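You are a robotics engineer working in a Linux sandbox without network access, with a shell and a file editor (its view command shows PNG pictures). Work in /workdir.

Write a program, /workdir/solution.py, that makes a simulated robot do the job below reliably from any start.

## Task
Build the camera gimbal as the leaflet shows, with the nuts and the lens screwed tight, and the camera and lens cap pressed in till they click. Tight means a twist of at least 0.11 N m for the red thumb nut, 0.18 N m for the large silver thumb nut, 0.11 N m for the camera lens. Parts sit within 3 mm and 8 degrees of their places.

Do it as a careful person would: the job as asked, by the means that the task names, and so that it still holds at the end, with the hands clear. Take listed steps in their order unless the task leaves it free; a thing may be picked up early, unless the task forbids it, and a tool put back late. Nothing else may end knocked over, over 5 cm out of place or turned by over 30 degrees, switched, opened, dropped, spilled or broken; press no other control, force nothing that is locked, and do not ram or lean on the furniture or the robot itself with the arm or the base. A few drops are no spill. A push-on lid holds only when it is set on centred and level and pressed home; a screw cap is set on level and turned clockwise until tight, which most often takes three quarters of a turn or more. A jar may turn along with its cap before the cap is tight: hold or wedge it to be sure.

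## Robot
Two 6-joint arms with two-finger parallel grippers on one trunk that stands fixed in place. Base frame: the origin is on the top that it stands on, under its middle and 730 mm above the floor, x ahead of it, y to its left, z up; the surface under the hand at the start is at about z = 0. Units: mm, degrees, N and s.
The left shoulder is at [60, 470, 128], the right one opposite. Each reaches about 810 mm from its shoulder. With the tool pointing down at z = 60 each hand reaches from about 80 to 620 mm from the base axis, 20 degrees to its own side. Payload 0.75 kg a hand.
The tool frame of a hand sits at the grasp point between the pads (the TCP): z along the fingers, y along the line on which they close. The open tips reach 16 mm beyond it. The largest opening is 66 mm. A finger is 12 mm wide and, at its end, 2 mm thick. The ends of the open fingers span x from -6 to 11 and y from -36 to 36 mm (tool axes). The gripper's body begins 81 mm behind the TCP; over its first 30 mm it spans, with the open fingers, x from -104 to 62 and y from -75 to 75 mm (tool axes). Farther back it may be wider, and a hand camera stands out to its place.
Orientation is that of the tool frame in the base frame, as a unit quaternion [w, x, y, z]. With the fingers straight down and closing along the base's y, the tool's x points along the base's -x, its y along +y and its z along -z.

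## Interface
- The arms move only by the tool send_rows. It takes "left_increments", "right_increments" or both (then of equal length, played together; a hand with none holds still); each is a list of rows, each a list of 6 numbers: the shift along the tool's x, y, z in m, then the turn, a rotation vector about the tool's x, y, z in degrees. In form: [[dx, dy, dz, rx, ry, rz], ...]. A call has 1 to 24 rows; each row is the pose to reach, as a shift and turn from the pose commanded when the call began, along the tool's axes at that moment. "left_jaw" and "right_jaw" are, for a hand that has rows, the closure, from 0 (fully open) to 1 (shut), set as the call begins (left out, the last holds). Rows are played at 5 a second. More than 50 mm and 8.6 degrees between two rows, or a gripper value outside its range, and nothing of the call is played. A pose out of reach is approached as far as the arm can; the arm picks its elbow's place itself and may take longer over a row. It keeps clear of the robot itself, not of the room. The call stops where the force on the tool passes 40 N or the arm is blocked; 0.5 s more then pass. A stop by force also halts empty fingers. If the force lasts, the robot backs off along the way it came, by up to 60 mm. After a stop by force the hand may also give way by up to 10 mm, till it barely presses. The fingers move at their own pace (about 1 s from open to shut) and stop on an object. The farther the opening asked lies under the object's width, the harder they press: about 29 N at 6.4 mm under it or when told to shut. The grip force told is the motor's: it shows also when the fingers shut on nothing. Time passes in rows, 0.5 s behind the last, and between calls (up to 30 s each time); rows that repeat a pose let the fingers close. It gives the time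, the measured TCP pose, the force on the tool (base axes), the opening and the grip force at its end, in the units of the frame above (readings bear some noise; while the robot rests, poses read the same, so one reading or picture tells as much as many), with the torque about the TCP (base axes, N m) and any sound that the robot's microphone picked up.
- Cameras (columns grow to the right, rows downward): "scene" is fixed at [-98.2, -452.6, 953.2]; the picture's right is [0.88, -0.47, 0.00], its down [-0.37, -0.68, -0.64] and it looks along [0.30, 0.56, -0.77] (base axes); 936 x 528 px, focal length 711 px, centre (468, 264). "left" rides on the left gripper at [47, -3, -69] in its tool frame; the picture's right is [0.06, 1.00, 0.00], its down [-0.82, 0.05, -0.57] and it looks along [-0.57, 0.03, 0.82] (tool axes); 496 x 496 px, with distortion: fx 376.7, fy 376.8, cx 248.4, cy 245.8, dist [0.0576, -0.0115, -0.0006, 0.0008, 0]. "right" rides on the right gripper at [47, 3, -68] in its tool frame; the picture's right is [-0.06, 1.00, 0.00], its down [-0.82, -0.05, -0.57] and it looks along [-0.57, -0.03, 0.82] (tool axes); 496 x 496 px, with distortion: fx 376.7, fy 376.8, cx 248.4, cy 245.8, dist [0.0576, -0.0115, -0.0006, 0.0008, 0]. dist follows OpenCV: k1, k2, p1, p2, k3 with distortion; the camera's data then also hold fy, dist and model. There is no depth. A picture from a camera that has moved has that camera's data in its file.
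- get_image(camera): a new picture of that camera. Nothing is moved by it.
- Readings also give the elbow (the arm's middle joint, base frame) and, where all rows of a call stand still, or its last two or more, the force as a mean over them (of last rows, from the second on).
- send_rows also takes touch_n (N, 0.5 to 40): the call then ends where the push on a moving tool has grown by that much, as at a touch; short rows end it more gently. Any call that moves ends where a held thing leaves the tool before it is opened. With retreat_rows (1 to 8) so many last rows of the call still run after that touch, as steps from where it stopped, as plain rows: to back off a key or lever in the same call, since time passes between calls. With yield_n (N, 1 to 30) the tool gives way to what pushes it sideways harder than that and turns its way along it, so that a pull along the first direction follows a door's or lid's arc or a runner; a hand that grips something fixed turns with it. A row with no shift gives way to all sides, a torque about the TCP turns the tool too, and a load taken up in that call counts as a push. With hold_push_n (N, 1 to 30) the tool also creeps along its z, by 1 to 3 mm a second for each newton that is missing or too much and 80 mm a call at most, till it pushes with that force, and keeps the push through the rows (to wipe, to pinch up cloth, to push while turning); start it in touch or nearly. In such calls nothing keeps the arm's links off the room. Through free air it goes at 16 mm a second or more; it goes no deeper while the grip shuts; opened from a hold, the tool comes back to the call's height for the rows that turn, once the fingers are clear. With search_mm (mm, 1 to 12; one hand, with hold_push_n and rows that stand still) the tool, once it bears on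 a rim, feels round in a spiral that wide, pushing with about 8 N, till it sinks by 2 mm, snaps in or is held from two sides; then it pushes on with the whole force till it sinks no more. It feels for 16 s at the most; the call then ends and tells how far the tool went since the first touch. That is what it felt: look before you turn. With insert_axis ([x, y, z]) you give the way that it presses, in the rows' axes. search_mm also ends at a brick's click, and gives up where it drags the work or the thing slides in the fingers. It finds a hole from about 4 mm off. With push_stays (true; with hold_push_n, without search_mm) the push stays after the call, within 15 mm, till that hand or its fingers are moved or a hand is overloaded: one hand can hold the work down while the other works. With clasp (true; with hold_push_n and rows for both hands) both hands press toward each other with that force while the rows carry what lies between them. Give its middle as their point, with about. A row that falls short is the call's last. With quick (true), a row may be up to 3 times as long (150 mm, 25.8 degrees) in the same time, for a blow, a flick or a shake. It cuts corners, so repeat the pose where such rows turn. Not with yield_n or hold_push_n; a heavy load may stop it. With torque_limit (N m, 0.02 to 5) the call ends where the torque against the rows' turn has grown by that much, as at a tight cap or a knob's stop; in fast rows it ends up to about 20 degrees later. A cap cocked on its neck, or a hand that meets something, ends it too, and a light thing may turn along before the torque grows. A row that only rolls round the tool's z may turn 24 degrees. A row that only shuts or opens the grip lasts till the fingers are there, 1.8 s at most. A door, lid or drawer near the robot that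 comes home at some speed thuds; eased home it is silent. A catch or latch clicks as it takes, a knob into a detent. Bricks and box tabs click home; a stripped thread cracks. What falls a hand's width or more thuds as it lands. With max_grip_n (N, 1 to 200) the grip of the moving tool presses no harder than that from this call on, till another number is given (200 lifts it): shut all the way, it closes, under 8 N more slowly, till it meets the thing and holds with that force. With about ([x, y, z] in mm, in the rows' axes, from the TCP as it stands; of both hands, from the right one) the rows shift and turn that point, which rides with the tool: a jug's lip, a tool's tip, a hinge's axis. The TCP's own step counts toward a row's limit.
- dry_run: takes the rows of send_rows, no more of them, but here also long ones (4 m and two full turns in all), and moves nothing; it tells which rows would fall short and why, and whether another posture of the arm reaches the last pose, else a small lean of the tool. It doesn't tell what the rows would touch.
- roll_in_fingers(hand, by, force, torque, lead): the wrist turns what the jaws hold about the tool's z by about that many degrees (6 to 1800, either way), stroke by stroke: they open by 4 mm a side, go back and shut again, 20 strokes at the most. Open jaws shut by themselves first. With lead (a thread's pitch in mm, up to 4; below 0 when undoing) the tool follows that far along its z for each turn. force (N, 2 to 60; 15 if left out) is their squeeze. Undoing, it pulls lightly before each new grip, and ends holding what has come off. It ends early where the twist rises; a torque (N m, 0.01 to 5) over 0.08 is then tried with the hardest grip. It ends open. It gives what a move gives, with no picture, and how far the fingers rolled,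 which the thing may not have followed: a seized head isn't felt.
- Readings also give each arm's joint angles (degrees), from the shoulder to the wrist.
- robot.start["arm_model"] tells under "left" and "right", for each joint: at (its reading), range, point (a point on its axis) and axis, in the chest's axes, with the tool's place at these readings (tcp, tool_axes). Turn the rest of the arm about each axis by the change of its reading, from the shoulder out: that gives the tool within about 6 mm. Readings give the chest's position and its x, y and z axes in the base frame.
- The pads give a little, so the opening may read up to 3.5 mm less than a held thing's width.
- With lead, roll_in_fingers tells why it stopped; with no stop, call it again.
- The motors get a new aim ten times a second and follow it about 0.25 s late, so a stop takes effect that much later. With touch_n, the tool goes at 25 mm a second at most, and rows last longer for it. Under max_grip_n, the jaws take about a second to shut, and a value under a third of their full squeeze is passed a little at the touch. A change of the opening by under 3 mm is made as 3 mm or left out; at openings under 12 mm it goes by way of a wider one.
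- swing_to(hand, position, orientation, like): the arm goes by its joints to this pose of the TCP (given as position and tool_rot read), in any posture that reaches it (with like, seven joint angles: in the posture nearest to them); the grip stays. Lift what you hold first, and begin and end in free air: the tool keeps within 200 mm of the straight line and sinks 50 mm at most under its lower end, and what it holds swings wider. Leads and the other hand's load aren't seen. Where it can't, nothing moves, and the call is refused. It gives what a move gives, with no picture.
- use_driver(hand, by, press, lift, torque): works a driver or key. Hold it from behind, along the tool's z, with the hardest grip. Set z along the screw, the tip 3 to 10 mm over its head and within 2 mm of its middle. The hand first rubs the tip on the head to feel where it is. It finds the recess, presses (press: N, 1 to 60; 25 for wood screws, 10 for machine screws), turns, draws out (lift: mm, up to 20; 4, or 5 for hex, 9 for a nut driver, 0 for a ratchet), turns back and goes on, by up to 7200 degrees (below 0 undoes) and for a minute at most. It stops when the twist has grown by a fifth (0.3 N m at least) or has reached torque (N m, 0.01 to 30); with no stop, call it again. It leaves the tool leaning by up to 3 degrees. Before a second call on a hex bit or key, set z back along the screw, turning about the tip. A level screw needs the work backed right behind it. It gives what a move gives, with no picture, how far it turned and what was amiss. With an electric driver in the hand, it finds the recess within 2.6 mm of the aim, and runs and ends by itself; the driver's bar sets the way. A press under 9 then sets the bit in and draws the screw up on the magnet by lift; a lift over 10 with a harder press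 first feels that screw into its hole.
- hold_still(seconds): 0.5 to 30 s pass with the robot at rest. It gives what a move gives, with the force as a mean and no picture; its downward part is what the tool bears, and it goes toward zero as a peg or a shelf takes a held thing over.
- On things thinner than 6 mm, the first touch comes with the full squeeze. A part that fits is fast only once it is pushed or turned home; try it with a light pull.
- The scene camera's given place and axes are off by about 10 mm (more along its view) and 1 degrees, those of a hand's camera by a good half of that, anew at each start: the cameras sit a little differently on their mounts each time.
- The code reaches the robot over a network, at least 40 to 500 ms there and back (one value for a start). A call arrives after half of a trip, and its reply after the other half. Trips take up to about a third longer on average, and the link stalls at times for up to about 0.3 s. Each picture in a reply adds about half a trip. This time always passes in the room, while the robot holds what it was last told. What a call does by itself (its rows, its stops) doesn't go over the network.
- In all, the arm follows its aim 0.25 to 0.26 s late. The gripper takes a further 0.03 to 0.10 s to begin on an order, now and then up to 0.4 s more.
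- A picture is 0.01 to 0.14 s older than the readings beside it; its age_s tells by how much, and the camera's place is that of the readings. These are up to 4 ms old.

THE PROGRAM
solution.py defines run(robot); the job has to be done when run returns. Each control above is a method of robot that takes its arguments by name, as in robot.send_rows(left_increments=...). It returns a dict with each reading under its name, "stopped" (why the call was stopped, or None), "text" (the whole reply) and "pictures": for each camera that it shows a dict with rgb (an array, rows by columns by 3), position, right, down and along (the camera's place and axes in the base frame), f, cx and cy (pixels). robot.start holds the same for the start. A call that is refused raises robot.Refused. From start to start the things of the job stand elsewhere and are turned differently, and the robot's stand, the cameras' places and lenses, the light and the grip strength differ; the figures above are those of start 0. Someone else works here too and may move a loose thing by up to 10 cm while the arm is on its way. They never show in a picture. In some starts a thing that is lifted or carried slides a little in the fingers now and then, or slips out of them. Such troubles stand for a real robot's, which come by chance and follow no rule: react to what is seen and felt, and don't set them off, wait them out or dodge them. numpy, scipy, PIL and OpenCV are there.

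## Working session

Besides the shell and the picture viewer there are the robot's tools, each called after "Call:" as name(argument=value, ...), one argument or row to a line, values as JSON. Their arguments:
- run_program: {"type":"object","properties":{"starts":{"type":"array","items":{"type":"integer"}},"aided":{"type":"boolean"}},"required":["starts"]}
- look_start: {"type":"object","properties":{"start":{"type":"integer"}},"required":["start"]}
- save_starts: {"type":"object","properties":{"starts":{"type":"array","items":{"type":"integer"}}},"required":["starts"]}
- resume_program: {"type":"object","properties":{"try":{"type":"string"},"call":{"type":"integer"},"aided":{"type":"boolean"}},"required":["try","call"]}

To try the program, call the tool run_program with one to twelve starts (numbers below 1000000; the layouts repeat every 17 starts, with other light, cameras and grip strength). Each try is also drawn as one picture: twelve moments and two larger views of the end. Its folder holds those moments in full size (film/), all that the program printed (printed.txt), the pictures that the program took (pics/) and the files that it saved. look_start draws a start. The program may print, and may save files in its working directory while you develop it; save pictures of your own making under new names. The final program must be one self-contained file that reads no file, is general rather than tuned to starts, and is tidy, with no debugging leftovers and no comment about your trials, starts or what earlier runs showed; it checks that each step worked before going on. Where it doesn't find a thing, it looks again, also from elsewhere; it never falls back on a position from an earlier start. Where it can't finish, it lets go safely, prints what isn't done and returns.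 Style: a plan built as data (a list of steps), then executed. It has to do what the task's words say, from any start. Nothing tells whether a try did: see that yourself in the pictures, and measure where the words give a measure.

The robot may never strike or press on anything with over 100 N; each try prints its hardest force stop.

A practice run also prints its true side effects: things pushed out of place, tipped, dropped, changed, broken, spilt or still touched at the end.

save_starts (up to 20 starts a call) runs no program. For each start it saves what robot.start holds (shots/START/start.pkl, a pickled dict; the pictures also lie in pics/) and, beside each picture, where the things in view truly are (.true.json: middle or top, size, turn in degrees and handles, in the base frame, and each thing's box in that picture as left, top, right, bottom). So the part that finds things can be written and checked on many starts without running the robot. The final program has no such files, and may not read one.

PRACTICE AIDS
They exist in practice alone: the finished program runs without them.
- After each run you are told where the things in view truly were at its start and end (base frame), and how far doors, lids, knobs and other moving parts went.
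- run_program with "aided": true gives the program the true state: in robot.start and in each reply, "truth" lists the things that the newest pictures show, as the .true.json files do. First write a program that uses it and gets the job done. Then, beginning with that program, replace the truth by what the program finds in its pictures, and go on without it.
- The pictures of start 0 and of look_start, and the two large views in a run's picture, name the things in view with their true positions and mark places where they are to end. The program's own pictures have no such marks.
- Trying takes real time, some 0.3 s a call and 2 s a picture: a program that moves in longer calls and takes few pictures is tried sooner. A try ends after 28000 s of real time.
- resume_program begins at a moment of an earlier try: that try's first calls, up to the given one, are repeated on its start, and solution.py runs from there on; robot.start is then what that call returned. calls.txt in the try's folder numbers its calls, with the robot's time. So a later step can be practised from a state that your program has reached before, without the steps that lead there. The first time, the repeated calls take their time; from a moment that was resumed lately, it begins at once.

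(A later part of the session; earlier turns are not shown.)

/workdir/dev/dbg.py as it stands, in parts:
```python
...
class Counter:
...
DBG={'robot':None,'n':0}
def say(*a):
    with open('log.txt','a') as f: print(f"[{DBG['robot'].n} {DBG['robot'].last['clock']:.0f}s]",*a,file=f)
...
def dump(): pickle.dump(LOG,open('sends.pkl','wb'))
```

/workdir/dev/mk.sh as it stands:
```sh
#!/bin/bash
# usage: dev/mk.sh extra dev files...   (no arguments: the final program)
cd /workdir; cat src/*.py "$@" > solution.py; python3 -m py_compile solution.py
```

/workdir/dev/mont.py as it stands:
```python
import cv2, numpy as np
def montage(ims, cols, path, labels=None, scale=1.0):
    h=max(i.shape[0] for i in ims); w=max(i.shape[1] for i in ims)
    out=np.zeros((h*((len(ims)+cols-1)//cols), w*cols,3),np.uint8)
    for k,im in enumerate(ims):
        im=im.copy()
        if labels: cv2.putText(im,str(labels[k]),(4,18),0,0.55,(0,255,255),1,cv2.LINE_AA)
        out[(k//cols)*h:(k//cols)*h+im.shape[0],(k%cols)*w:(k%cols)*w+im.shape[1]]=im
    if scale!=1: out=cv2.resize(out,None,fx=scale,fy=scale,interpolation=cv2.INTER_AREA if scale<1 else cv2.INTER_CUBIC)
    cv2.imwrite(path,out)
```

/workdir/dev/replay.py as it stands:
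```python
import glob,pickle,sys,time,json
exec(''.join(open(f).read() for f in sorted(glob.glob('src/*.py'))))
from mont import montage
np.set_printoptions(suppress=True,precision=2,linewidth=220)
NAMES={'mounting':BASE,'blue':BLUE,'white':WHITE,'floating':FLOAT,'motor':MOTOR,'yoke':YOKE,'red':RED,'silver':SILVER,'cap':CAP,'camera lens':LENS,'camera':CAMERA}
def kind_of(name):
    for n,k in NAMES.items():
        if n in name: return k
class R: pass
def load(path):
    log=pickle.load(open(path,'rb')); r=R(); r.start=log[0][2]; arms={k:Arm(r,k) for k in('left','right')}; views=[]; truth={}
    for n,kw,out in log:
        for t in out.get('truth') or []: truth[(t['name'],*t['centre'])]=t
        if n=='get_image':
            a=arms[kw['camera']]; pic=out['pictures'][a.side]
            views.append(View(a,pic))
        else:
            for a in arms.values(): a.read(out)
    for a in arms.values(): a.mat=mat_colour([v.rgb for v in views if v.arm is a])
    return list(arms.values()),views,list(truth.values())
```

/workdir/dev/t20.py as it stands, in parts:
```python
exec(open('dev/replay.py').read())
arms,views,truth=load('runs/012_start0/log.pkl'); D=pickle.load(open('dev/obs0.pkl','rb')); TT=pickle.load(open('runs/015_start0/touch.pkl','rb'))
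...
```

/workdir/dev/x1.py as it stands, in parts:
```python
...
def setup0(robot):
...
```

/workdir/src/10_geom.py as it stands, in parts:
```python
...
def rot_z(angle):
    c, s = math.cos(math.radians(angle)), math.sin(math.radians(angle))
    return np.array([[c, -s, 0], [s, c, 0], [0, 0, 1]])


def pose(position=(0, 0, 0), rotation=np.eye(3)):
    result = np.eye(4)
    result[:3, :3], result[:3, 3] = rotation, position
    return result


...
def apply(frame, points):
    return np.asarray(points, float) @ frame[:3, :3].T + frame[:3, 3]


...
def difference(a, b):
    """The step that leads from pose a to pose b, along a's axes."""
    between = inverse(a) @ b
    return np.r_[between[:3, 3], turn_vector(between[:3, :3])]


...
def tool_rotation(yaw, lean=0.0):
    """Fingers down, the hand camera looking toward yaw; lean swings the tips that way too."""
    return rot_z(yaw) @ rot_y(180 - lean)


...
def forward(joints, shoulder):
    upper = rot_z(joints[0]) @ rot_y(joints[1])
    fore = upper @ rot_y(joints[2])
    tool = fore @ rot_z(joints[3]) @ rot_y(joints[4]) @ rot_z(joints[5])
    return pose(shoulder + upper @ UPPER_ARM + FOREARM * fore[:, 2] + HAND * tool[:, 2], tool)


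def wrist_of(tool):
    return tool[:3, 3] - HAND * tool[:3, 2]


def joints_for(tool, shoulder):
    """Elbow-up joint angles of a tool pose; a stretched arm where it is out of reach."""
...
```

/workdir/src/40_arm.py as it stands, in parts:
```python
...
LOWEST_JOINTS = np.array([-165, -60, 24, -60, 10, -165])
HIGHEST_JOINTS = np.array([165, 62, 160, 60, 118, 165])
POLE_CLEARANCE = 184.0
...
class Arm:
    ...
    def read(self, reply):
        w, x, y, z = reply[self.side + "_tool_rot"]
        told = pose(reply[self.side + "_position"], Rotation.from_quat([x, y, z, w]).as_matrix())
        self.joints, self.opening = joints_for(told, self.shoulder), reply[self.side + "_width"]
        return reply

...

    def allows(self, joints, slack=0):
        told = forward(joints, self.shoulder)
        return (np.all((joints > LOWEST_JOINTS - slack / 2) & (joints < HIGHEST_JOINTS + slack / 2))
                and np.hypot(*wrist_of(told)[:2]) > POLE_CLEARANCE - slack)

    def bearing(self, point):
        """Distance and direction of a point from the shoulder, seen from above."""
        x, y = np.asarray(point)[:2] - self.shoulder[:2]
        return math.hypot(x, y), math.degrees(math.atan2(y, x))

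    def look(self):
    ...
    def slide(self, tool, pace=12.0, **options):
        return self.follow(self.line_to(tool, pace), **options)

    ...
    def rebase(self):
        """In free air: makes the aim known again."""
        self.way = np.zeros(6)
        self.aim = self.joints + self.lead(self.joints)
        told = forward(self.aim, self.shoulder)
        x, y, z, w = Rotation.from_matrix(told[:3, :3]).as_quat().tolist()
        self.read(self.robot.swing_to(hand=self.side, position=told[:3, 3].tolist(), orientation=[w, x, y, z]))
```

```bash
cd /workdir; python3 - <<'EOF'
import pickle,collections
O=pickle.load(open('runs/023_start0/dry.pkl','rb'))
print(O[0][-1]); print(O[-1][-1]); print(O[70][-1]['text'])
EOF
```

```text
{'stopped': None, 'text': 'left hand would fall short: row 1, 2 (row 1: joint 6 at its end (1 is at the shoulder); short by 60.0 mm and 26.0 degrees; no clear posture reaches the last pose from here)', 'left hand would fall short': 'row 1, 2 (row 1: joint 6 at its end (1 is at the shoulder); short by 60.0 mm and 26.0 degrees; no clear posture reaches the last pose from here)', 'truth': [{'name': 'gimbal mounting plate', 'centre': [267.0, 248.0, 24.0], 'size': [124.0, 100.0, 47.0], 'yaw': 96.0, 'tilt': 0, 'foot_top_z': [0.0, 47.0]}, {'name': 'tall blue damper', 'centre': [299.0, 5.0, 8.0], 'size': [18.0, 18.0, 16.0], 'yaw': 125.0, 'tilt': 0, 'foot_top_z': [0.0, 16.0]}, {'name': 'short white damper', 'centre': [357.0, 322.0, 6.0], 'size': [18.0, 18.0, 12.0], 'yaw': 93.0, 'tilt': 0, 'foot_top_z': [0.0, 12.0]}, {'name': 'tall blue damper', 'centre': [224.0, -6.0, 8.0], 'size': [18.0, 18.0, 16.0], 'yaw': -95.0, 'tilt': 0, 'foot_top_z': [0.0, 16.0]}, {'name': 'short white damper', 'centre': [136.0, 360.0, 6.0], 'size': [18.0, 18.0, 12.0], 'yaw':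 -109.0, 'tilt': 0, 'foot_top_z': [0.0, 12.0]}, {'name': 'tall blue damper', 'centre': [351.0, -31.0, 8.0], 'size': [18.0, 18.0, 16.0], 'yaw': 71.0, 'tilt': 0, 'foot_top_z': [0.0, 16.0]}, {'name': 'short white damper', 'centre': [375.0, 134.0, 6.0], 'size': [18.0, 18.0, 12.0], 'yaw': 172.0, 'tilt': 0, 'foot_top_z': [0.0, 12.0]}, {'name': 'tall blue damper', 'centre': [431.0, 83.0, 8.0], 'size': [18.0, 18.0, 16.0], 'yaw': 125.0, 'tilt': 0, 'foot_top_z': [0.0, 16.0]}, {'name': 'short white damper', 'centre': [343.0, 415.0, 6.0], 'size': [18.0, 18.0, 12.0], 'yaw': 126.0, 'tilt': 0, 'foot_top_z': [0.0, 12.0]}, {'name': 'floating plate', 'centre': [462.0, 280.0, 20.0], 'size': [112.0, 92.0, 40.0], 'yaw': -90.0, 'tilt': 0, 'foot_top_z': [0.0, 40.0]}, {'name': 'pan motor', 'centre': [479.0, 11.0, 10.0], 'size': [42.0, 41.0, 20.0], 'yaw': -144.0, 'tilt': 0, 'foot_top_z': [0.0, 20.0]}, {'name': 'gimbal yoke', 'centre': [360.0, -121.0, 33.0], 'size': [96.0, 28.0, 66.0], 'yaw': 138.0, 'tilt': 0, 'foot_top_z': [0.0, 66.0]}, {'name': 'red thumb nut', 'centre': [300.0, 379.0, 6.0], 'size': [20.0, 20.0, 12.0], 'yaw': 64.0, 'tilt': 0, 'foot_top_z': [0.0, 12.0]}, {'name': 'red thumb nut', 'centre': [400.0, 28.0, 6.0], 'size': [20.0, 20.0, 12.0], 'yaw': -59.0, 'tilt': 0, 'foot_top_z': [0.0, 12.0]}, {'name': 'red thumb nut', 'centre': [405.0, -35.0, 6.0], 'size': [20.0, 20.0, 12.0], 'yaw': 101.0, 'tilt': 0, 'foot_top_z': [0.0, 12.0]}, {'name': 'red thumb nut', 'centre': [468.0, 411.0, 6.0], 'size': [20.0, 20.0, 12.0], 'yaw': -3.0, 'tilt': 0, 'foot_top_z': [0.0, 12.0]}], 'pictures': {}}
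{'stopped': None, 'text': 'every row is in reach', 'every row is in reach': '', 'truth': [{'name': 'gimbal mounting plate', 'centre': [267.0, 248.0, 24.0], 'size': [124.0, 100.0, 47.0], 'yaw': 96.0, 'tilt': 0, 'foot_top_z': [0.0, 47.0]}, {'name': 'tall blue damper', 'centre': [299.0, 5.0, 8.0], 'size': [18.0, 18.0, 16.0], 'yaw': 125.0, 'tilt': 0, 'foot_top_z': [0.0, 16.0]}, {'name': 'short white damper', 'centre': [357.0, 322.0, 6.0], 'size': [18.0, 18.0, 12.0], 'yaw': 93.0, 'tilt': 0, 'foot_top_z': [0.0, 12.0]}, {'name': 'tall blue damper', 'centre': [224.0, -6.0, 8.0], 'size': [18.0, 18.0, 16.0], 'yaw': -95.0, 'tilt': 0, 'foot_top_z': [0.0, 16.0]}, {'name': 'short white damper', 'centre': [136.0, 360.0, 6.0], 'size': [18.0, 18.0, 12.0], 'yaw': -109.0, 'tilt': 0, 'foot_top_z': [0.0, 12.0]}, {'name': 'tall blue damper', 'centre': [351.0, -31.0, 8.0], 'size': [18.0, 18.0, 16.0], 'yaw': 71.0, 'tilt': 0, 'foot_top_z': [0.0, 16.0]}, {'name': 'short white damper', 'centre': [375.0, 134.0, 6.0], 'size': [18.0, 18.0, 12.0], 'yaw': 172.0, 'tilt': 0, 'foot_top_z': [0.0, 12.0]}, {'name': 'tall blue damper', 'centre': [431.0, 83.0, 8.0], 'size': [18.0, 18.0, 16.0], 'yaw': 125.0, 'tilt': 0, 'foot_top_z': [0.0, 16.0]}, {'name': 'short white damper', 'centre': [343.0, 415.0, 6.0], 'size': [18.0, 18.0, 12.0], 'yaw': 126.0, 'tilt': 0, 'foot_top_z': [0.0, 12.0]}, {'name': 'floating plate', 'centre': [462.0, 280.0, 20.0], 'size': [112.0, 92.0, 40.0], 'yaw': -90.0, 'tilt': 0, 'foot_top_z': [0.0, 40.0]}, {'name': 'pan motor', 'centre': [479.0, 11.0, 10.0], 'size': [42.0, 41.0, 20.0], 'yaw': -144.0, 'tilt': 0, 'foot_top_z': [0.0, 20.0]}, {'name': 'gimbal yoke', 'centre': [360.0, -121.0, 33.0], 'size': [96.0, 28.0, 66.0], 'yaw': 138.0, 'tilt': 0, 'foot_top_z': [0.0, 66.0]}, {'name': 'red thumb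 nut', 'centre': [300.0, 379.0, 6.0], 'size': [20.0, 20.0, 12.0], 'yaw': 64.0, 'tilt': 0, 'foot_top_z': [0.0, 12.0]}, {'name': 'red thumb nut', 'centre': [400.0, 28.0, 6.0], 'size': [20.0, 20.0, 12.0], 'yaw': -59.0, 'tilt': 0, 'foot_top_z': [0.0, 12.0]}, {'name': 'red thumb nut', 'centre': [405.0, -35.0, 6.0], 'size': [20.0, 20.0, 12.0], 'yaw': 101.0, 'tilt': 0, 'foot_top_z': [0.0, 12.0]}, {'name': 'red thumb nut', 'centre': [468.0, 411.0, 6.0], 'size': [20.0, 20.0, 12.0], 'yaw': -3.0, 'tilt': 0, 'foot_top_z': [0.0, 12.0]}], 'pictures': {}}
left hand would fall short: row 2 (row 2: the arm would meet the robot's body; short by 25.0 mm and 0.0 degrees; no clear posture reaches the last pose from here)
```

```bash
cd /workdir; python3 - <<'EOF'
import pickle,collections,re
O=pickle.load(open('runs/023_start0/dry.pkl','rb')); D=collections.defaultdict(list)
for h,r,lean,roll,z,t in O:
    x=t['text']; m=re.search(r'row 2: (.*?); short by ([\d.]+)',x)
    D[h,z,r].append('  . ' if 'every' in x else ('%3.0f'%float(m.group(2))+('b' if 'body' in m.group(1) else 'j') if m else '  ? '))
for k in sorted(D): print('%4d %3d %4d'%k,' '.join(D[k]))
EOF
```

```text
 -55  20   90   ?   89b  86b  90b  59b  48b  76b  90b  85b  85b  60b
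 -55  20  110   ?   69b  66b  70b  40b  28b  56b  70b  66b  66b  40b
 -55  20  130   ?   50b  45b  50b  20b   9b  34b  50b  45b  46b  19b
 -55  20  150   ?   29b  25b  30b   .    .   16b  30b  26b  26b   . 
 -55  20  170   ?   10b   5b  10b   .    .    .   10b   5b   6b   . 
 -55  20  190   ?    .    .    .    .    .    .    .    .    .    . 
 -55  70   90   ?   72b  72b  68b  44b  37b  58b  72b  72b  67b  43b
 -55  70  110   ?   52b  52b  49b  24b  15b  39b  53b  53b  47b  23b
 -55  70  130   ?   32b  32b  28b   4b   .   18b  32b  32b  27b   . 
 -55  70  150   ?   11b  12b  11b   .    .    .   13b  13b   6b   . 
 -55  70  170   ?    .    .    .    .    .    .    .    .    .    . 
 -55  70  190   ?    .    .    .    .    .    .    .    .    .    . 
   0  20   90  73b  86b  82b  82b  73b  48b  75b  84b  82b  84b  72b
   0  20  110  53b  68b  61b  62b  53b  28b  55b  65b  61b  64b  51b
   0  20  130  33b  46b  42b  42b  33b   8b  35b  44b  42b  44b  32b
   0  20  150  13b  27b  21b  22b  13b   .   14b  25b  21b  24b  11b
   0  20  170   .    6b   .    .    .    .    .    4b   .    4b   . 
   0  20  190   .    .    .    .    .    .    .    .    .    .    . 
   0  70   90  57b  70b  69b  66b  56b  35b  58b  70b  69b  66b  53b
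   0  70  110  36b  51b  49b  46b  36b  15b  39b  49b  49b  46b  33b
   0  70  130  17b  30b  29b  26b  16b   .   18b  30b  29b  26b  13b
   0  70  150   .   10b   9b   6b   .    .    .   10b   7b   7b   . 
   0  70  170   .    .    .    .    .    .    .    .    .    .    . 
   0  70  190   .    .    .    .    .    .    .    .    .    .    . 
```

```bash
cd /workdir; python3 - <<'EOF'
s=open('src/40_arm.py').read()
a=s.index("    def allows("); b=s.index("    def bearing(")
s=s[:a]+'''    def allows(self, joints, slack=0):
        """Whether the joints are in their ranges and the hand is clear of the camera pole and of its own stand."""
        told = forward(joints, self.shoulder)
        housing = apply(told, (0, 0, -100))
        stand_clearance = 148 + min(40, 1.2 * abs(joints[5])) - 0.3 * max(0, housing[2] - 120)
        return (np.all((joints > LOWEST_JOINTS - slack / 2) & (joints < HIGHEST_JOINTS + slack / 2))
                and np.hypot(*wrist_of(told)[:2]) > POLE_CLEARANCE - slack
                and self.bearing(housing)[0] > stand_clearance - slack)

'''+s[b:]
open('src/40_arm.py','w').write(s)
EOF
cat > dev/e16.py <<'EOF'
def run(robot):
    robot=DBG['robot']=Counter(robot); bench,arms=setup0(robot); out=[]; rng=np.random.default_rng(0)
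    for L in arms:
      L.rebase(); L.slide(pose(L.shoulder*[1,1,0]+[300,0,180],tool_rotation(0))); k=0
      while k<330:
        if k%3==0: p=L.shoulder*[1,1,0]+rot_z(-L.sign*rng.uniform(-30,100))@[rng.uniform(120,220),0,rng.uniform(18,110)]
        elif k%3==1: p=rot_z(rng.uniform(-90,90))@[rng.uniform(100,240),0,rng.uniform(18,110)]
        else: p=L.shoulder*[1,1,0]+rot_z(-L.sign*rng.uniform(10,80))@[rng.uniform(520,680),0,rng.uniform(18,140)]
        T=pose(p,tool_rotation(rng.uniform(-180,180),rng.choice([0,15,-15,30,-30,45,-45]))); q=joints_for(T,L.shoulder)
        if not L.allows(q,14) or L.allows(q,-25) and k%3<2: continue
        k+=1; o=forward(L.aim,L.shoulder); hi=joints_for(pose(L.shoulder*[1,1,0]+rot_z(L.bearing(p)[1])@[300,0,180],T[:3,:3]),L.shoulder)
        mid=joints_for(pose(p+40*np.r_[p[:2]/np.linalg.norm(p[:2]),0],T[:3,:3]),L.shoulder) if k%3==2 else hi
        path=list(np.linspace(L.aim,hi,5)[1:])+list(np.linspace(hi,mid,4)[1:])+list(np.linspace(mid,q,4)[1:])
        rows=[(difference(o,forward(x,L.shoulder))*[1e-3,1e-3,1e-3,1,1,1]).tolist() for x in path]
        try: t=robot.r.dry_run(**{L.side+'_increments':rows})['text']
        except robot.Refused as e: t='refused '+str(e)
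        out.append((L.side,(k-1)%3,q,t,L.allows(q),L.allows(q,8),[L.allows(x) for x in path]))
    pickle.dump(out,open('dry.pkl','wb'))
EOF
dev/mk.sh dev/dbg.py dev/x1.py dev/e16.py
```

```text
(no output)
```

Call:
run_program(
  starts=[0],
  aided=true,
)

```text
start 0: the program ran to its end; ended at 196 s after 664 calls; force stops 0; side effects: none; picture: runs/024_start0/film.png
truly, at the start (base frame, mm): gimbal mounting plate middle [267.0, 248.0, 24.0], turned 96.0 degrees; tall blue damper middle [299.0, 5.0, 8.0], turned 125.0 degrees; short white damper middle [357.0, 322.0, 6.0], turned 93.0 degrees; tall blue damper middle [224.0, -6.0, 8.0], turned -95.0 degrees; short white damper middle [136.0, 360.0, 6.0], turned -109.0 degrees; tall blue damper middle [351.0, -31.0, 8.0], turned 71.0 degrees; short white damper middle [375.0, 134.0, 6.0], turned 172.0 degrees; tall blue damper middle [431.0, 83.0, 8.0], turned 125.0 degrees; short white damper middle [343.0, 415.0, 6.0], turned 126.0 degrees; floating plate middle [462.0, 280.0, 20.0], turned -90.0 degrees; pan motor middle [479.0, 11.0, 10.0], turned -144.0 degrees; gimbal yoke middle [360.0, -121.0, 33.0], turned 138.0 degrees; red thumb nut middle [300.0, 379.0, 6.0], turned 64.0 degrees; red thumb nut middle [400.0, 28.0, 6.0], turned -59.0 degrees; red thumb nut middle [405.0, -35.0, 6.0], turned 101.0 degrees; red thumb nut middle [468.0, 411.0, 6.0], turned -3.0 degrees
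truly, at the end (base frame, mm): gimbal mounting plate middle [267.0, 248.0, 24.0], turned 96.0 degrees; tall blue damper middle [299.0, 5.0, 8.0], turned 125.0 degrees; short white damper middle [357.0, 322.0, 6.0], turned 93.0 degrees; tall blue damper middle [224.0, -6.0, 8.0], turned -95.0 degrees; short white damper middle [136.0, 360.0, 6.0], turned -109.0 degrees; tall blue damper middle [351.0, -31.0, 8.0], turned 71.0 degrees; short white damper middle [375.0, 134.0, 6.0], turned 172.0 degrees; tall blue damper middle [431.0, 83.0, 8.0], turned 125.0 degrees; short white damper middle [343.0, 415.0, 6.0], turned 126.0 degrees; floating plate middle [462.0, 280.0, 20.0], turned -90.0 degrees; pan motor middle [479.0, 11.0, 10.0], turned -144.0 degrees; gimbal yoke middle [360.0, -121.0, 33.0], turned 138.0 degrees; red thumb nut middle [300.0, 379.0, 6.0], turned 64.0 degrees; red thumb nut middle [400.0, 28.0, 6.0], turned -59.0 degrees; red thumb nut middle [405.0, -35.0, 6.0], turned 101.0 degrees; red thumb nut middle [468.0, 411.0, 6.0], turned -3.0 degrees
```

```bash
cd /workdir; cat > dev/t22.py <<'EOF'
exec(open('dev/replay.py').read())
import collections,re
O=pickle.load(open('runs/024_start0/dry.pkl','rb')); C=collections.Counter(); n=0
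for side,z,q,t,a,a8,pa in O:
    ok='every' in t; C[z,bool(a),ok]+=1
    if a and not ok and all(pa):
        sh=np.array([60,470*(1 if side=='left' else -1),128]); T=forward(q,sh); n+=1
        if n<30: print(side[0],z,q.round(0),T[:3,3].round(0),'w%.0f h%.0f'%(np.hypot(*wrist_of(T)[:2]),np.hypot(*apply(T,(0,0,-100))[:2])),re.sub(r'.*short: |; no clear.*|; another.*','',t)[:95])
print(n,sorted(C.items()))
EOF
python3 dev/t22.py
```

```text
l 1 [ -93.  -23.  149.  -21.   27. -144.] [ 12. 196.  78.] w292 h244 row 4, 5, 6, 7, 8, 9, 10 (row 4: the arm would meet the robot's body; short by 87.0 mm and 16.0
l 1 [-120.    0.  126.   54.   59.   67.] [ 16. 120. 108.] w229 h169 row 3, 4, 5, 6, 7, 8, 9, 10 (row 3: the arm would meet the robot's body; short by 72.0 mm and 3
l 1 [-100.  -13.  150.   16.   14.  -22.] [ 19. 178.  42.] w279 h229 row 4, 5, 6, 7, 8, 9, 10 (row 4: the arm would meet the robot's body; short by 119.0 mm and 23.
l 1 [-78.   6. 118.  53.  22. -68.] [213.  22. 110.] w188 h188 row 4, 5, 6, 10 (row 4: the arm would meet the robot's body; short by 41.0 mm and 9.0 degrees
l 0 [-92. -16. 144.  28.  70.  48.] [143. 305.  74.] w266 h300 row 4, 5, 6, 7, 8, 9, 10 (row 4: the arm would meet the robot's body; short by 22.0 mm and 10.0
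l 1 [-73.  26.  77. -11.  87. 136.] [151.  36. 109.] w197 h176 row 4, 5, 6, 7, 8, 9, 10 (row 4: joint 6 at its end (1 is at the shoulder); short by 17.0 mm an
l 1 [ -82.    1.  124.  -18.   50. -106.] [ 58. 132.  65.] w190 h167 row 4, 5, 6, 7, 8, 9, 10 (row 4: the arm would meet the robot's body; short by 26.0 mm and 2.0 
l 1 [ -82.    4.  123.  -16.   25. -154.] [98. 54. 72.] w187 h146 row 4, 5, 6, 9, 10 (row 4: the arm would meet the robot's body; short by 14.0 mm and 3.0 degree
l 1 [-81.  -2. 124. -34.  64. 111.] [  9. 160.  95.] w201 h175 row 4, 5, 6, 7, 8, 9, 10 (row 4: the arm would meet the robot's body; short by 18.0 mm and 6.0 
l 0 [-85. -25. 149.  -0.  56.   4.] [ 76. 293.  57.] w303 h303 row 4, 5, 6, 7, 8, 9, 10 (row 4: the arm would meet the robot's body; short by 41.0 mm and 8.0 
l 1 [-89.  -7. 126.   3.  46. -11.] [ 74. 135.  93.] w197 h175 row 4, 5, 6, 7, 8, 9, 10 (row 4: the arm would meet the robot's body; short by 62.0 mm and 11.0
l 0 [-14. -30. 146.  -3.  79. -12.] [174. 430.  94.] w484 h474 row 10 (row 10: the arm would meet the robot's body; short by 6.0 mm and 0.0 degrees
l 1 [-77.   7. 121.  32.  31. -58.] [209.  78.  64.] w200 h206 row 4, 5 (row 4: the arm would meet the robot's body; short by 18.0 mm and 3.0 degrees
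l 0 [-74. -31. 145.  -4.  80. -13.] [ 81. 352. 100.] w325 h342 row 8 (row 8: the arm would meet the robot's body; short by 47.0 mm and 0.0 degrees
l 1 [-81.  -2. 119. -10.  51.  37.] [ 93. 108. 102.] w192 h167 row 4, 5, 9, 10 (row 4: the arm would meet the robot's body; short by 15.0 mm and 4.0 degrees
l 2 [-64.  61.  28. -26. 106. 118.] [222. -50.  54.] w327 h278 row 4, 5, 6, 7, 8, 9, 10 (row 4: joint 6 at its end (1 is at the shoulder); short by 18.0 mm an
l 2 [-66.  21. 100.  48.  25. 115.] [340.  -5.  91.] w246 h288 row 4, 5, 6, 7, 8, 9, 10 (row 4: joint 6 at its end (1 is at the shoulder); short by 10.0 mm an
l 1 [ -89.  -10.  126.  -11.   52. -140.] [ 34. 149. 109.] w202 h178 row 4, 5, 6, 7, 8, 9, 10 (row 4: the arm would meet the robot's body; short by 65.0 mm and 8.0 
l 0 [-26.  -0. 141. -20.  81. 162.] [141. 356.  53.] w459 h417 row 10 (row 10: the arm would meet the robot's body; short by 17.0 mm and 0.0 degrees
l 0 [-27.  -2. 143.  23.  79.  20.] [199. 484.  53.] w454 h485 row 10 (row 10: the arm would meet the robot's body; short by 13.0 mm and 0.0 degrees
l 0 [-64.  12. 130. -23.  79. 160.] [ 74. 270.  31.] w277 h269 row 4, 5, 6, 7, 8, 9, 10 (row 4: the arm would meet the robot's body; short by 52.0 mm and 150.
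l 0 [ -79.  -27.  145.   31.   71. -113.] [187. 328. 109.] w307 h341 row 10 (row 10: the arm would meet the robot's body; short by 23.0 mm and 0.0 degrees
l 0 [-38. -15. 141. -13.  81. -22.] [138. 350.  83.] w406 h388 row 10 (row 10: the arm would meet the robot's body; short by 13.0 mm and 0.0 degrees
l 1 [-113.  -25.  150.   29.   32.  -52.] [  4. 210.  80.] w309 h260 row 3, 4, 5, 6, 7, 8, 9, 10 (row 3: the arm would meet the robot's body; short by 32.0 mm and 5
l 1 [-82.   1. 127.   0.  52. -92.] [103. 171.  42.] w199 h199 row 4, 5, 6, 8, 9, 10 (row 4: the arm would meet the robot's body; short by 27.0 mm and 1.0 deg
l 2 [-69.  46.  51.  -0.  83. 150.] [258. -49.  56.] w262 h262 row 4, 5, 6, 7, 8, 9, 10 (row 4: joint 6 at its end (1 is at the shoulder); short by 11.0 mm an
l 0 [-78. -15. 149.  20.  48.  74.] [153. 291.  31.] w296 h312 row 10 (row 10: the arm would meet the robot's body; short by 31.0 mm and 0.0 degrees
l 2 [-57.  44.  54.  29.  44. 138.] [480. -59. 119.] w357 h419 row 4, 5, 6, 7, 8, 9, 10 (row 4: joint 6 at its end (1 is at the shoulder); short by 10.0 mm an
l 0 [-51.  -2. 123. -12.  87. 159.] [164. 279. 103.] w345 h331 row 4, 5, 6, 7, 8, 9, 10 (row 4: joint 6 at its end (1 is at the shoulder); short by 10.0 mm an
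103 [((0, False, False), 39), ((0, False, True), 46), ((0, True, False), 52), ((0, True, True), 83), ((1, False, False), 52), ((1, False, True), 23), ((1, True, False), 78), ((1, True, True), 67), ((2, False, False), 8), ((2, False, True), 12), ((2, True, False), 27), ((2, True, True), 173)]
```

```bash
cd /workdir; cat > dev/e16.py <<'EOF'
import re
def run(robot):
    robot=DBG['robot']=Counter(robot); bench,arms=setup0(robot); out=[]
    for L in arms:
      L.rebase(); L.slide(pose(L.shoulder*[1,1,0]+[300,0,180],tool_rotation(0)))
      for yaw in ((-75,0,-150) if L.sign>0 else (75,)):
        for z in (20,80,140,200):
          row=''
          for y in (-50,0,50,100,150,200,250,300):
            R=tool_rotation(yaw); o=forward(L.aim,L.shoulder); hi=joints_for(pose((300,y*L.sign,z),R),L.shoulder)
            P=[forward(x,L.shoulder) for x in np.linspace(L.aim,hi,5)[1:]]+[pose((-40,y*L.sign,z),R)]
            t=robot.r.dry_run(**{L.side+'_increments':[(difference(o,x)*[1e-3,1e-3,1e-3,1,1,1]).tolist() for x in P]})['text']
            m=re.search(r'short: row 5 \(row 5: (.*?); short by ([\d.]+)',t)
            row+='    . ' if 'every' in t else (' %4.0f'%(float(m.group(2))-40)+('b' if 'body' in m.group(1) else 'j') if m else '    ? ')
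          say(L.side[0],'%4d %3d'%(yaw,z),row)
EOF
dev/mk.sh dev/dbg.py dev/x1.py dev/e16.py
```

```text
(no output)
```

Call:
run_program(
  starts=[0],
  aided=true,
)

```text
start 0: the program ran to its end; ended at 43 s after 132 calls; force stops 0; side effects: none; picture: runs/025_start0/film.png
truly, at the start (base frame, mm): gimbal mounting plate middle [267.0, 248.0, 24.0], turned 96.0 degrees; tall blue damper middle [299.0, 5.0, 8.0], turned 125.0 degrees; short white damper middle [357.0, 322.0, 6.0], turned 93.0 degrees; tall blue damper middle [224.0, -6.0, 8.0], turned -95.0 degrees; short white damper middle [136.0, 360.0, 6.0], turned -109.0 degrees; tall blue damper middle [351.0, -31.0, 8.0], turned 71.0 degrees; short white damper middle [375.0, 134.0, 6.0], turned 172.0 degrees; tall blue damper middle [431.0, 83.0, 8.0], turned 125.0 degrees; short white damper middle [343.0, 415.0, 6.0], turned 126.0 degrees; floating plate middle [462.0, 280.0, 20.0], turned -90.0 degrees; pan motor middle [479.0, 11.0, 10.0], turned -144.0 degrees; gimbal yoke middle [360.0, -121.0, 33.0], turned 138.0 degrees; red thumb nut middle [300.0, 379.0, 6.0], turned 64.0 degrees; red thumb nut middle [400.0, 28.0, 6.0], turned -59.0 degrees; red thumb nut middle [405.0, -35.0, 6.0], turned 101.0 degrees; red thumb nut middle [468.0, 411.0, 6.0], turned -3.0 degrees
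truly, at the end (base frame, mm): gimbal mounting plate middle [267.0, 248.0, 24.0], turned 96.0 degrees; tall blue damper middle [299.0, 5.0, 8.0], turned 125.0 degrees; short white damper middle [357.0, 322.0, 6.0], turned 93.0 degrees; tall blue damper middle [224.0, -6.0, 8.0], turned -95.0 degrees; short white damper middle [136.0, 360.0, 6.0], turned -109.0 degrees; tall blue damper middle [351.0, -31.0, 8.0], turned 71.0 degrees; short white damper middle [375.0, 134.0, 6.0], turned 172.0 degrees; tall blue damper middle [431.0, 83.0, 8.0], turned 125.0 degrees; short white damper middle [343.0, 415.0, 6.0], turned 126.0 degrees; floating plate middle [462.0, 280.0, 20.0], turned -90.0 degrees; pan motor middle [479.0, 11.0, 10.0], turned -144.0 degrees; gimbal yoke middle [360.0, -121.0, 33.0], turned 138.0 degrees; red thumb nut middle [300.0, 379.0, 6.0], turned 64.0 degrees; red thumb nut middle [400.0, 28.0, 6.0], turned -59.0 degrees; red thumb nut middle [405.0, -35.0, 6.0], turned 101.0 degrees; red thumb nut middle [468.0, 411.0, 6.0], turned -3.0 degrees
```

```bash
cd /workdir; echo "                        -50     0    50   100   150   200   250   300"; cat runs/025_start0/log.txt
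```

```text
                        -50     0    50   100   150   200   250   300
[2 3s] l  -75  20   184b  171b  159b  148b  137b  124b  114b  102b
[2 3s] l  -75  80   184b  171b  159b  148b  137b  124b  114b  102b
[2 3s] l  -75 140   184b  170b  159b  148b  137b  124b  114b  102b
[2 3s] l  -75 200   181b  170b  159b  148b  137b  124b  114b  102b
[2 3s] l    0  20   184b  171b  159b  146b  136b  124b  112b  100b
[2 3s] l    0  80   184b  171b  158b  146b  135b  124b  112b  100b
[2 3s] l    0 140   184b  170b  158b  146b  135b  124b  112b  100b
[2 3s] l    0 200   181b  170b  158b  146b  135b  124b  112b  100b
[2 3s] l -150  20   184b  171b  159b  148b  136b  125b  113b  100b
[2 3s] l -150  80   184b  171b  159b  148b  136b  125b  113b  100b
[2 3s] l -150 140   183b  171b  159b  148b  136b  125b  113b  100b
[2 3s] l -150 200   181b  171b  159b  148b  136b  125b  113b  100b
[4 34s] r   75  20   185b  171b  159b  149b  137b  126b  114b  103b
[4 34s] r   75  80   185b  171b  159b  150b  137b  126b  114b  103b
[4 34s] r   75 140   184b  171b  159b  149b  137b  126b  114b  104b
[4 34s] r   75 200   181b  171b  159b  150b  137b  126b  114b  103b
```

```bash
cd /workdir
cat > dev/e16.py <<'EOF'
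import re
def run(robot):
    robot=DBG['robot']=Counter(robot); bench,arms=setup0(robot); L=arms[0]
    L.rebase(); L.slide(pose(L.shoulder*[1,1,0]+[300,0,180],tool_rotation(0)))
    for h in (-55,15):
      for z in (18,60):
        for lean in (30,15,0,-10,-20,-30,-45):
          row=''
          for roll in (-150,-120,-90,-60,-30,-15,0,15,30,60,90,120,150):
            R=tool_rotation(h+roll,lean); o=forward(L.aim,L.shoulder); P=lambda r:pose(L.shoulder*[1,1,0]+rot_z(h)@[r,0,z],R); hi=joints_for(P(300),L.shoulder)
            Q=[forward(x,L.shoulder) for x in np.linspace(L.aim,hi,5)[1:]]+[P(60)]
            t=robot.r.dry_run(**{L.side+'_increments':[(difference(o,x)*[1e-3,1e-3,1e-3,1,1,1]).tolist() for x in Q]})['text']
            m=re.search(r'short: row 5 \(row 5: (.*?); short by ([\d.]+)',t)
            row+='   . ' if 'every' in t else (' %3.0f'%(float(m.group(2))+60)+('b' if 'body' in m.group(1) else 'j') if m else '   ? ')
          say('%4d %3d %3d'%(h,z,lean),row)
EOF
dev/mk.sh dev/dbg.py dev/x1.py dev/e16.py
```

```text
(no output)
```

Call:
run_program(
  starts=[0],
  aided=true,
)

```text
start 0: the program ran to its end; ended at 108 s after 366 calls; force stops 0; side effects: none; picture: runs/026_start0/film.png
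truly, at the start (base frame, mm): gimbal mounting plate middle [267.0, 248.0, 24.0], turned 96.0 degrees; tall blue damper middle [299.0, 5.0, 8.0], turned 125.0 degrees; short white damper middle [357.0, 322.0, 6.0], turned 93.0 degrees; tall blue damper middle [224.0, -6.0, 8.0], turned -95.0 degrees; short white damper middle [136.0, 360.0, 6.0], turned -109.0 degrees; tall blue damper middle [351.0, -31.0, 8.0], turned 71.0 degrees; short white damper middle [375.0, 134.0, 6.0], turned 172.0 degrees; tall blue damper middle [431.0, 83.0, 8.0], turned 125.0 degrees; short white damper middle [343.0, 415.0, 6.0], turned 126.0 degrees; floating plate middle [462.0, 280.0, 20.0], turned -90.0 degrees; pan motor middle [479.0, 11.0, 10.0], turned -144.0 degrees; gimbal yoke middle [360.0, -121.0, 33.0], turned 138.0 degrees; red thumb nut middle [300.0, 379.0, 6.0], turned 64.0 degrees; red thumb nut middle [400.0, 28.0, 6.0], turned -59.0 degrees; red thumb nut middle [405.0, -35.0, 6.0], turned 101.0 degrees; red thumb nut middle [468.0, 411.0, 6.0], turned -3.0 degrees
truly, at the end (base frame, mm): gimbal mounting plate middle [267.0, 248.0, 24.0], turned 96.0 degrees; tall blue damper middle [299.0, 5.0, 8.0], turned 125.0 degrees; short white damper middle [357.0, 322.0, 6.0], turned 93.0 degrees; tall blue damper middle [224.0, -6.0, 8.0], turned -95.0 degrees; short white damper middle [136.0, 360.0, 6.0], turned -109.0 degrees; tall blue damper middle [351.0, -31.0, 8.0], turned 71.0 degrees; short white damper middle [375.0, 134.0, 6.0], turned 172.0 degrees; tall blue damper middle [431.0, 83.0, 8.0], turned 125.0 degrees; short white damper middle [343.0, 415.0, 6.0], turned 126.0 degrees; floating plate middle [462.0, 280.0, 20.0], turned -90.0 degrees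; pan motor middle [479.0, 11.0, 10.0], turned -144.0 degrees; gimbal yoke middle [360.0, -121.0, 33.0], turned 138.0 degrees; red thumb nut middle [300.0, 379.0, 6.0], turned 64.0 degrees; red thumb nut middle [400.0, 28.0, 6.0], turned -59.0 degrees; red thumb nut middle [405.0, -35.0, 6.0], turned 101.0 degrees; red thumb nut middle [468.0, 411.0, 6.0], turned -3.0 degrees
```

```bash
cd /workdir; cut -d']' -f2 runs/026_start0/log.txt
```

```text
  -55  18  30    ?  163b 183b 208b 202b 210b 210b 198b 211b 266b 248b 165b 124b
  -55  18  15    ?  172b 178b 185b 188b 194b 196b 186b 177b 194b 174b 163b 137b
  -55  18   0    ?  179b 178b 177b 152b 137b 139b 151b 165b 178b 175b 175b 150b
  -55  18 -10    ?  181b 176b 169b 141b 128b 129b 142b 157b 175b 175b 182b 168b
  -55  18 -20    ?  197b 176b 160b 134b 119b 122b 132b 146b 169b 187b 198b 235b
  -55  18 -30    ?  268b 248b 169b 128b 116b 119b 129b 142b 165b 184b 209b 249b
  -55  18 -45    ?    ?    ?  237b 125b 113b 120b 126b 137b 157b 186b 219b 254b
  -55  60  30    ?  159b 170b 182b 165b 159b 159b 165b 211b 266b 248b 165b 131b
  -55  60  15    ?  164b 170b 169b 146b 135b 136b 148b 160b 172b 165b 156b 131b
  -55  60   0    ?  167b 169b 162b 137b 126b 128b 139b 152b 168b 166b 162b 138b
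  -55  60 -10    ?  169b 167b 157b 134b 122b 126b 136b 148b 165b 168b 168b 144b
  -55  60 -20    ?  181b 173b 153b 137b 125b 128b 137b 146b 162b 169b 175b 161b
  -55  60 -30    ?  268b 248b 171b 138b 128b 129b 139b 148b 160b 169b 183b 179b
  -55  60 -45    ?    ?    ?  237b 141b 129b 134b 142b 149b 157b 169b 196b 255b
   15  18  30  141b 167b 183b 210b 201b 211b 213b 201b 201b 205b 178b 152b 131b
   15  18  15  150b 175b 185b 195b 193b 198b 198b 190b 179b 197b 178b 166b 143b
   15  18   0  168b 183b 177b 180b 155b 142b 140b 152b 167b 182b 179b 180b 156b
   15  18 -10  175b 187b 177b 173b 148b 133b 130b 142b 158b 177b 178b 185b 168b
   15  18 -20  229b 204b 176b 164b 139b 124b 123b 134b 147b 171b 189b 200b 238b
   15  18 -30  242b 209b 176b 153b 130b 120b 120b 131b 143b 165b 186b 211b 248b
   15  18 -45  245b 210b 176b 150b 128b 117b 117b 128b 140b 159b 187b 220b 249b
   15  60  30  144b 164b 171b 191b 173b 161b 162b 169b 185b 184b 168b 152b 134b
   15  60  15  146b 167b 171b 176b 150b 139b 137b 149b 164b 176b 170b 158b 137b
   15  60   0  154b 173b 170b 167b 142b 130b 130b 140b 155b 170b 171b 168b 143b
   15  60 -10  160b 175b 168b 162b 137b 126b 127b 136b 150b 167b 171b 172b 147b
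   15  60 -20  168b 181b 167b 158b 137b 126b 129b 138b 147b 164b 172b 178b 161b
   15  60 -30  180b 186b 167b 155b 139b 129b 131b 141b 149b 161b 174b 187b 177b
   15  60 -45  248b 192b 165b 155b 141b 131b 134b 143b 150b 159b 173b 196b 251b
```

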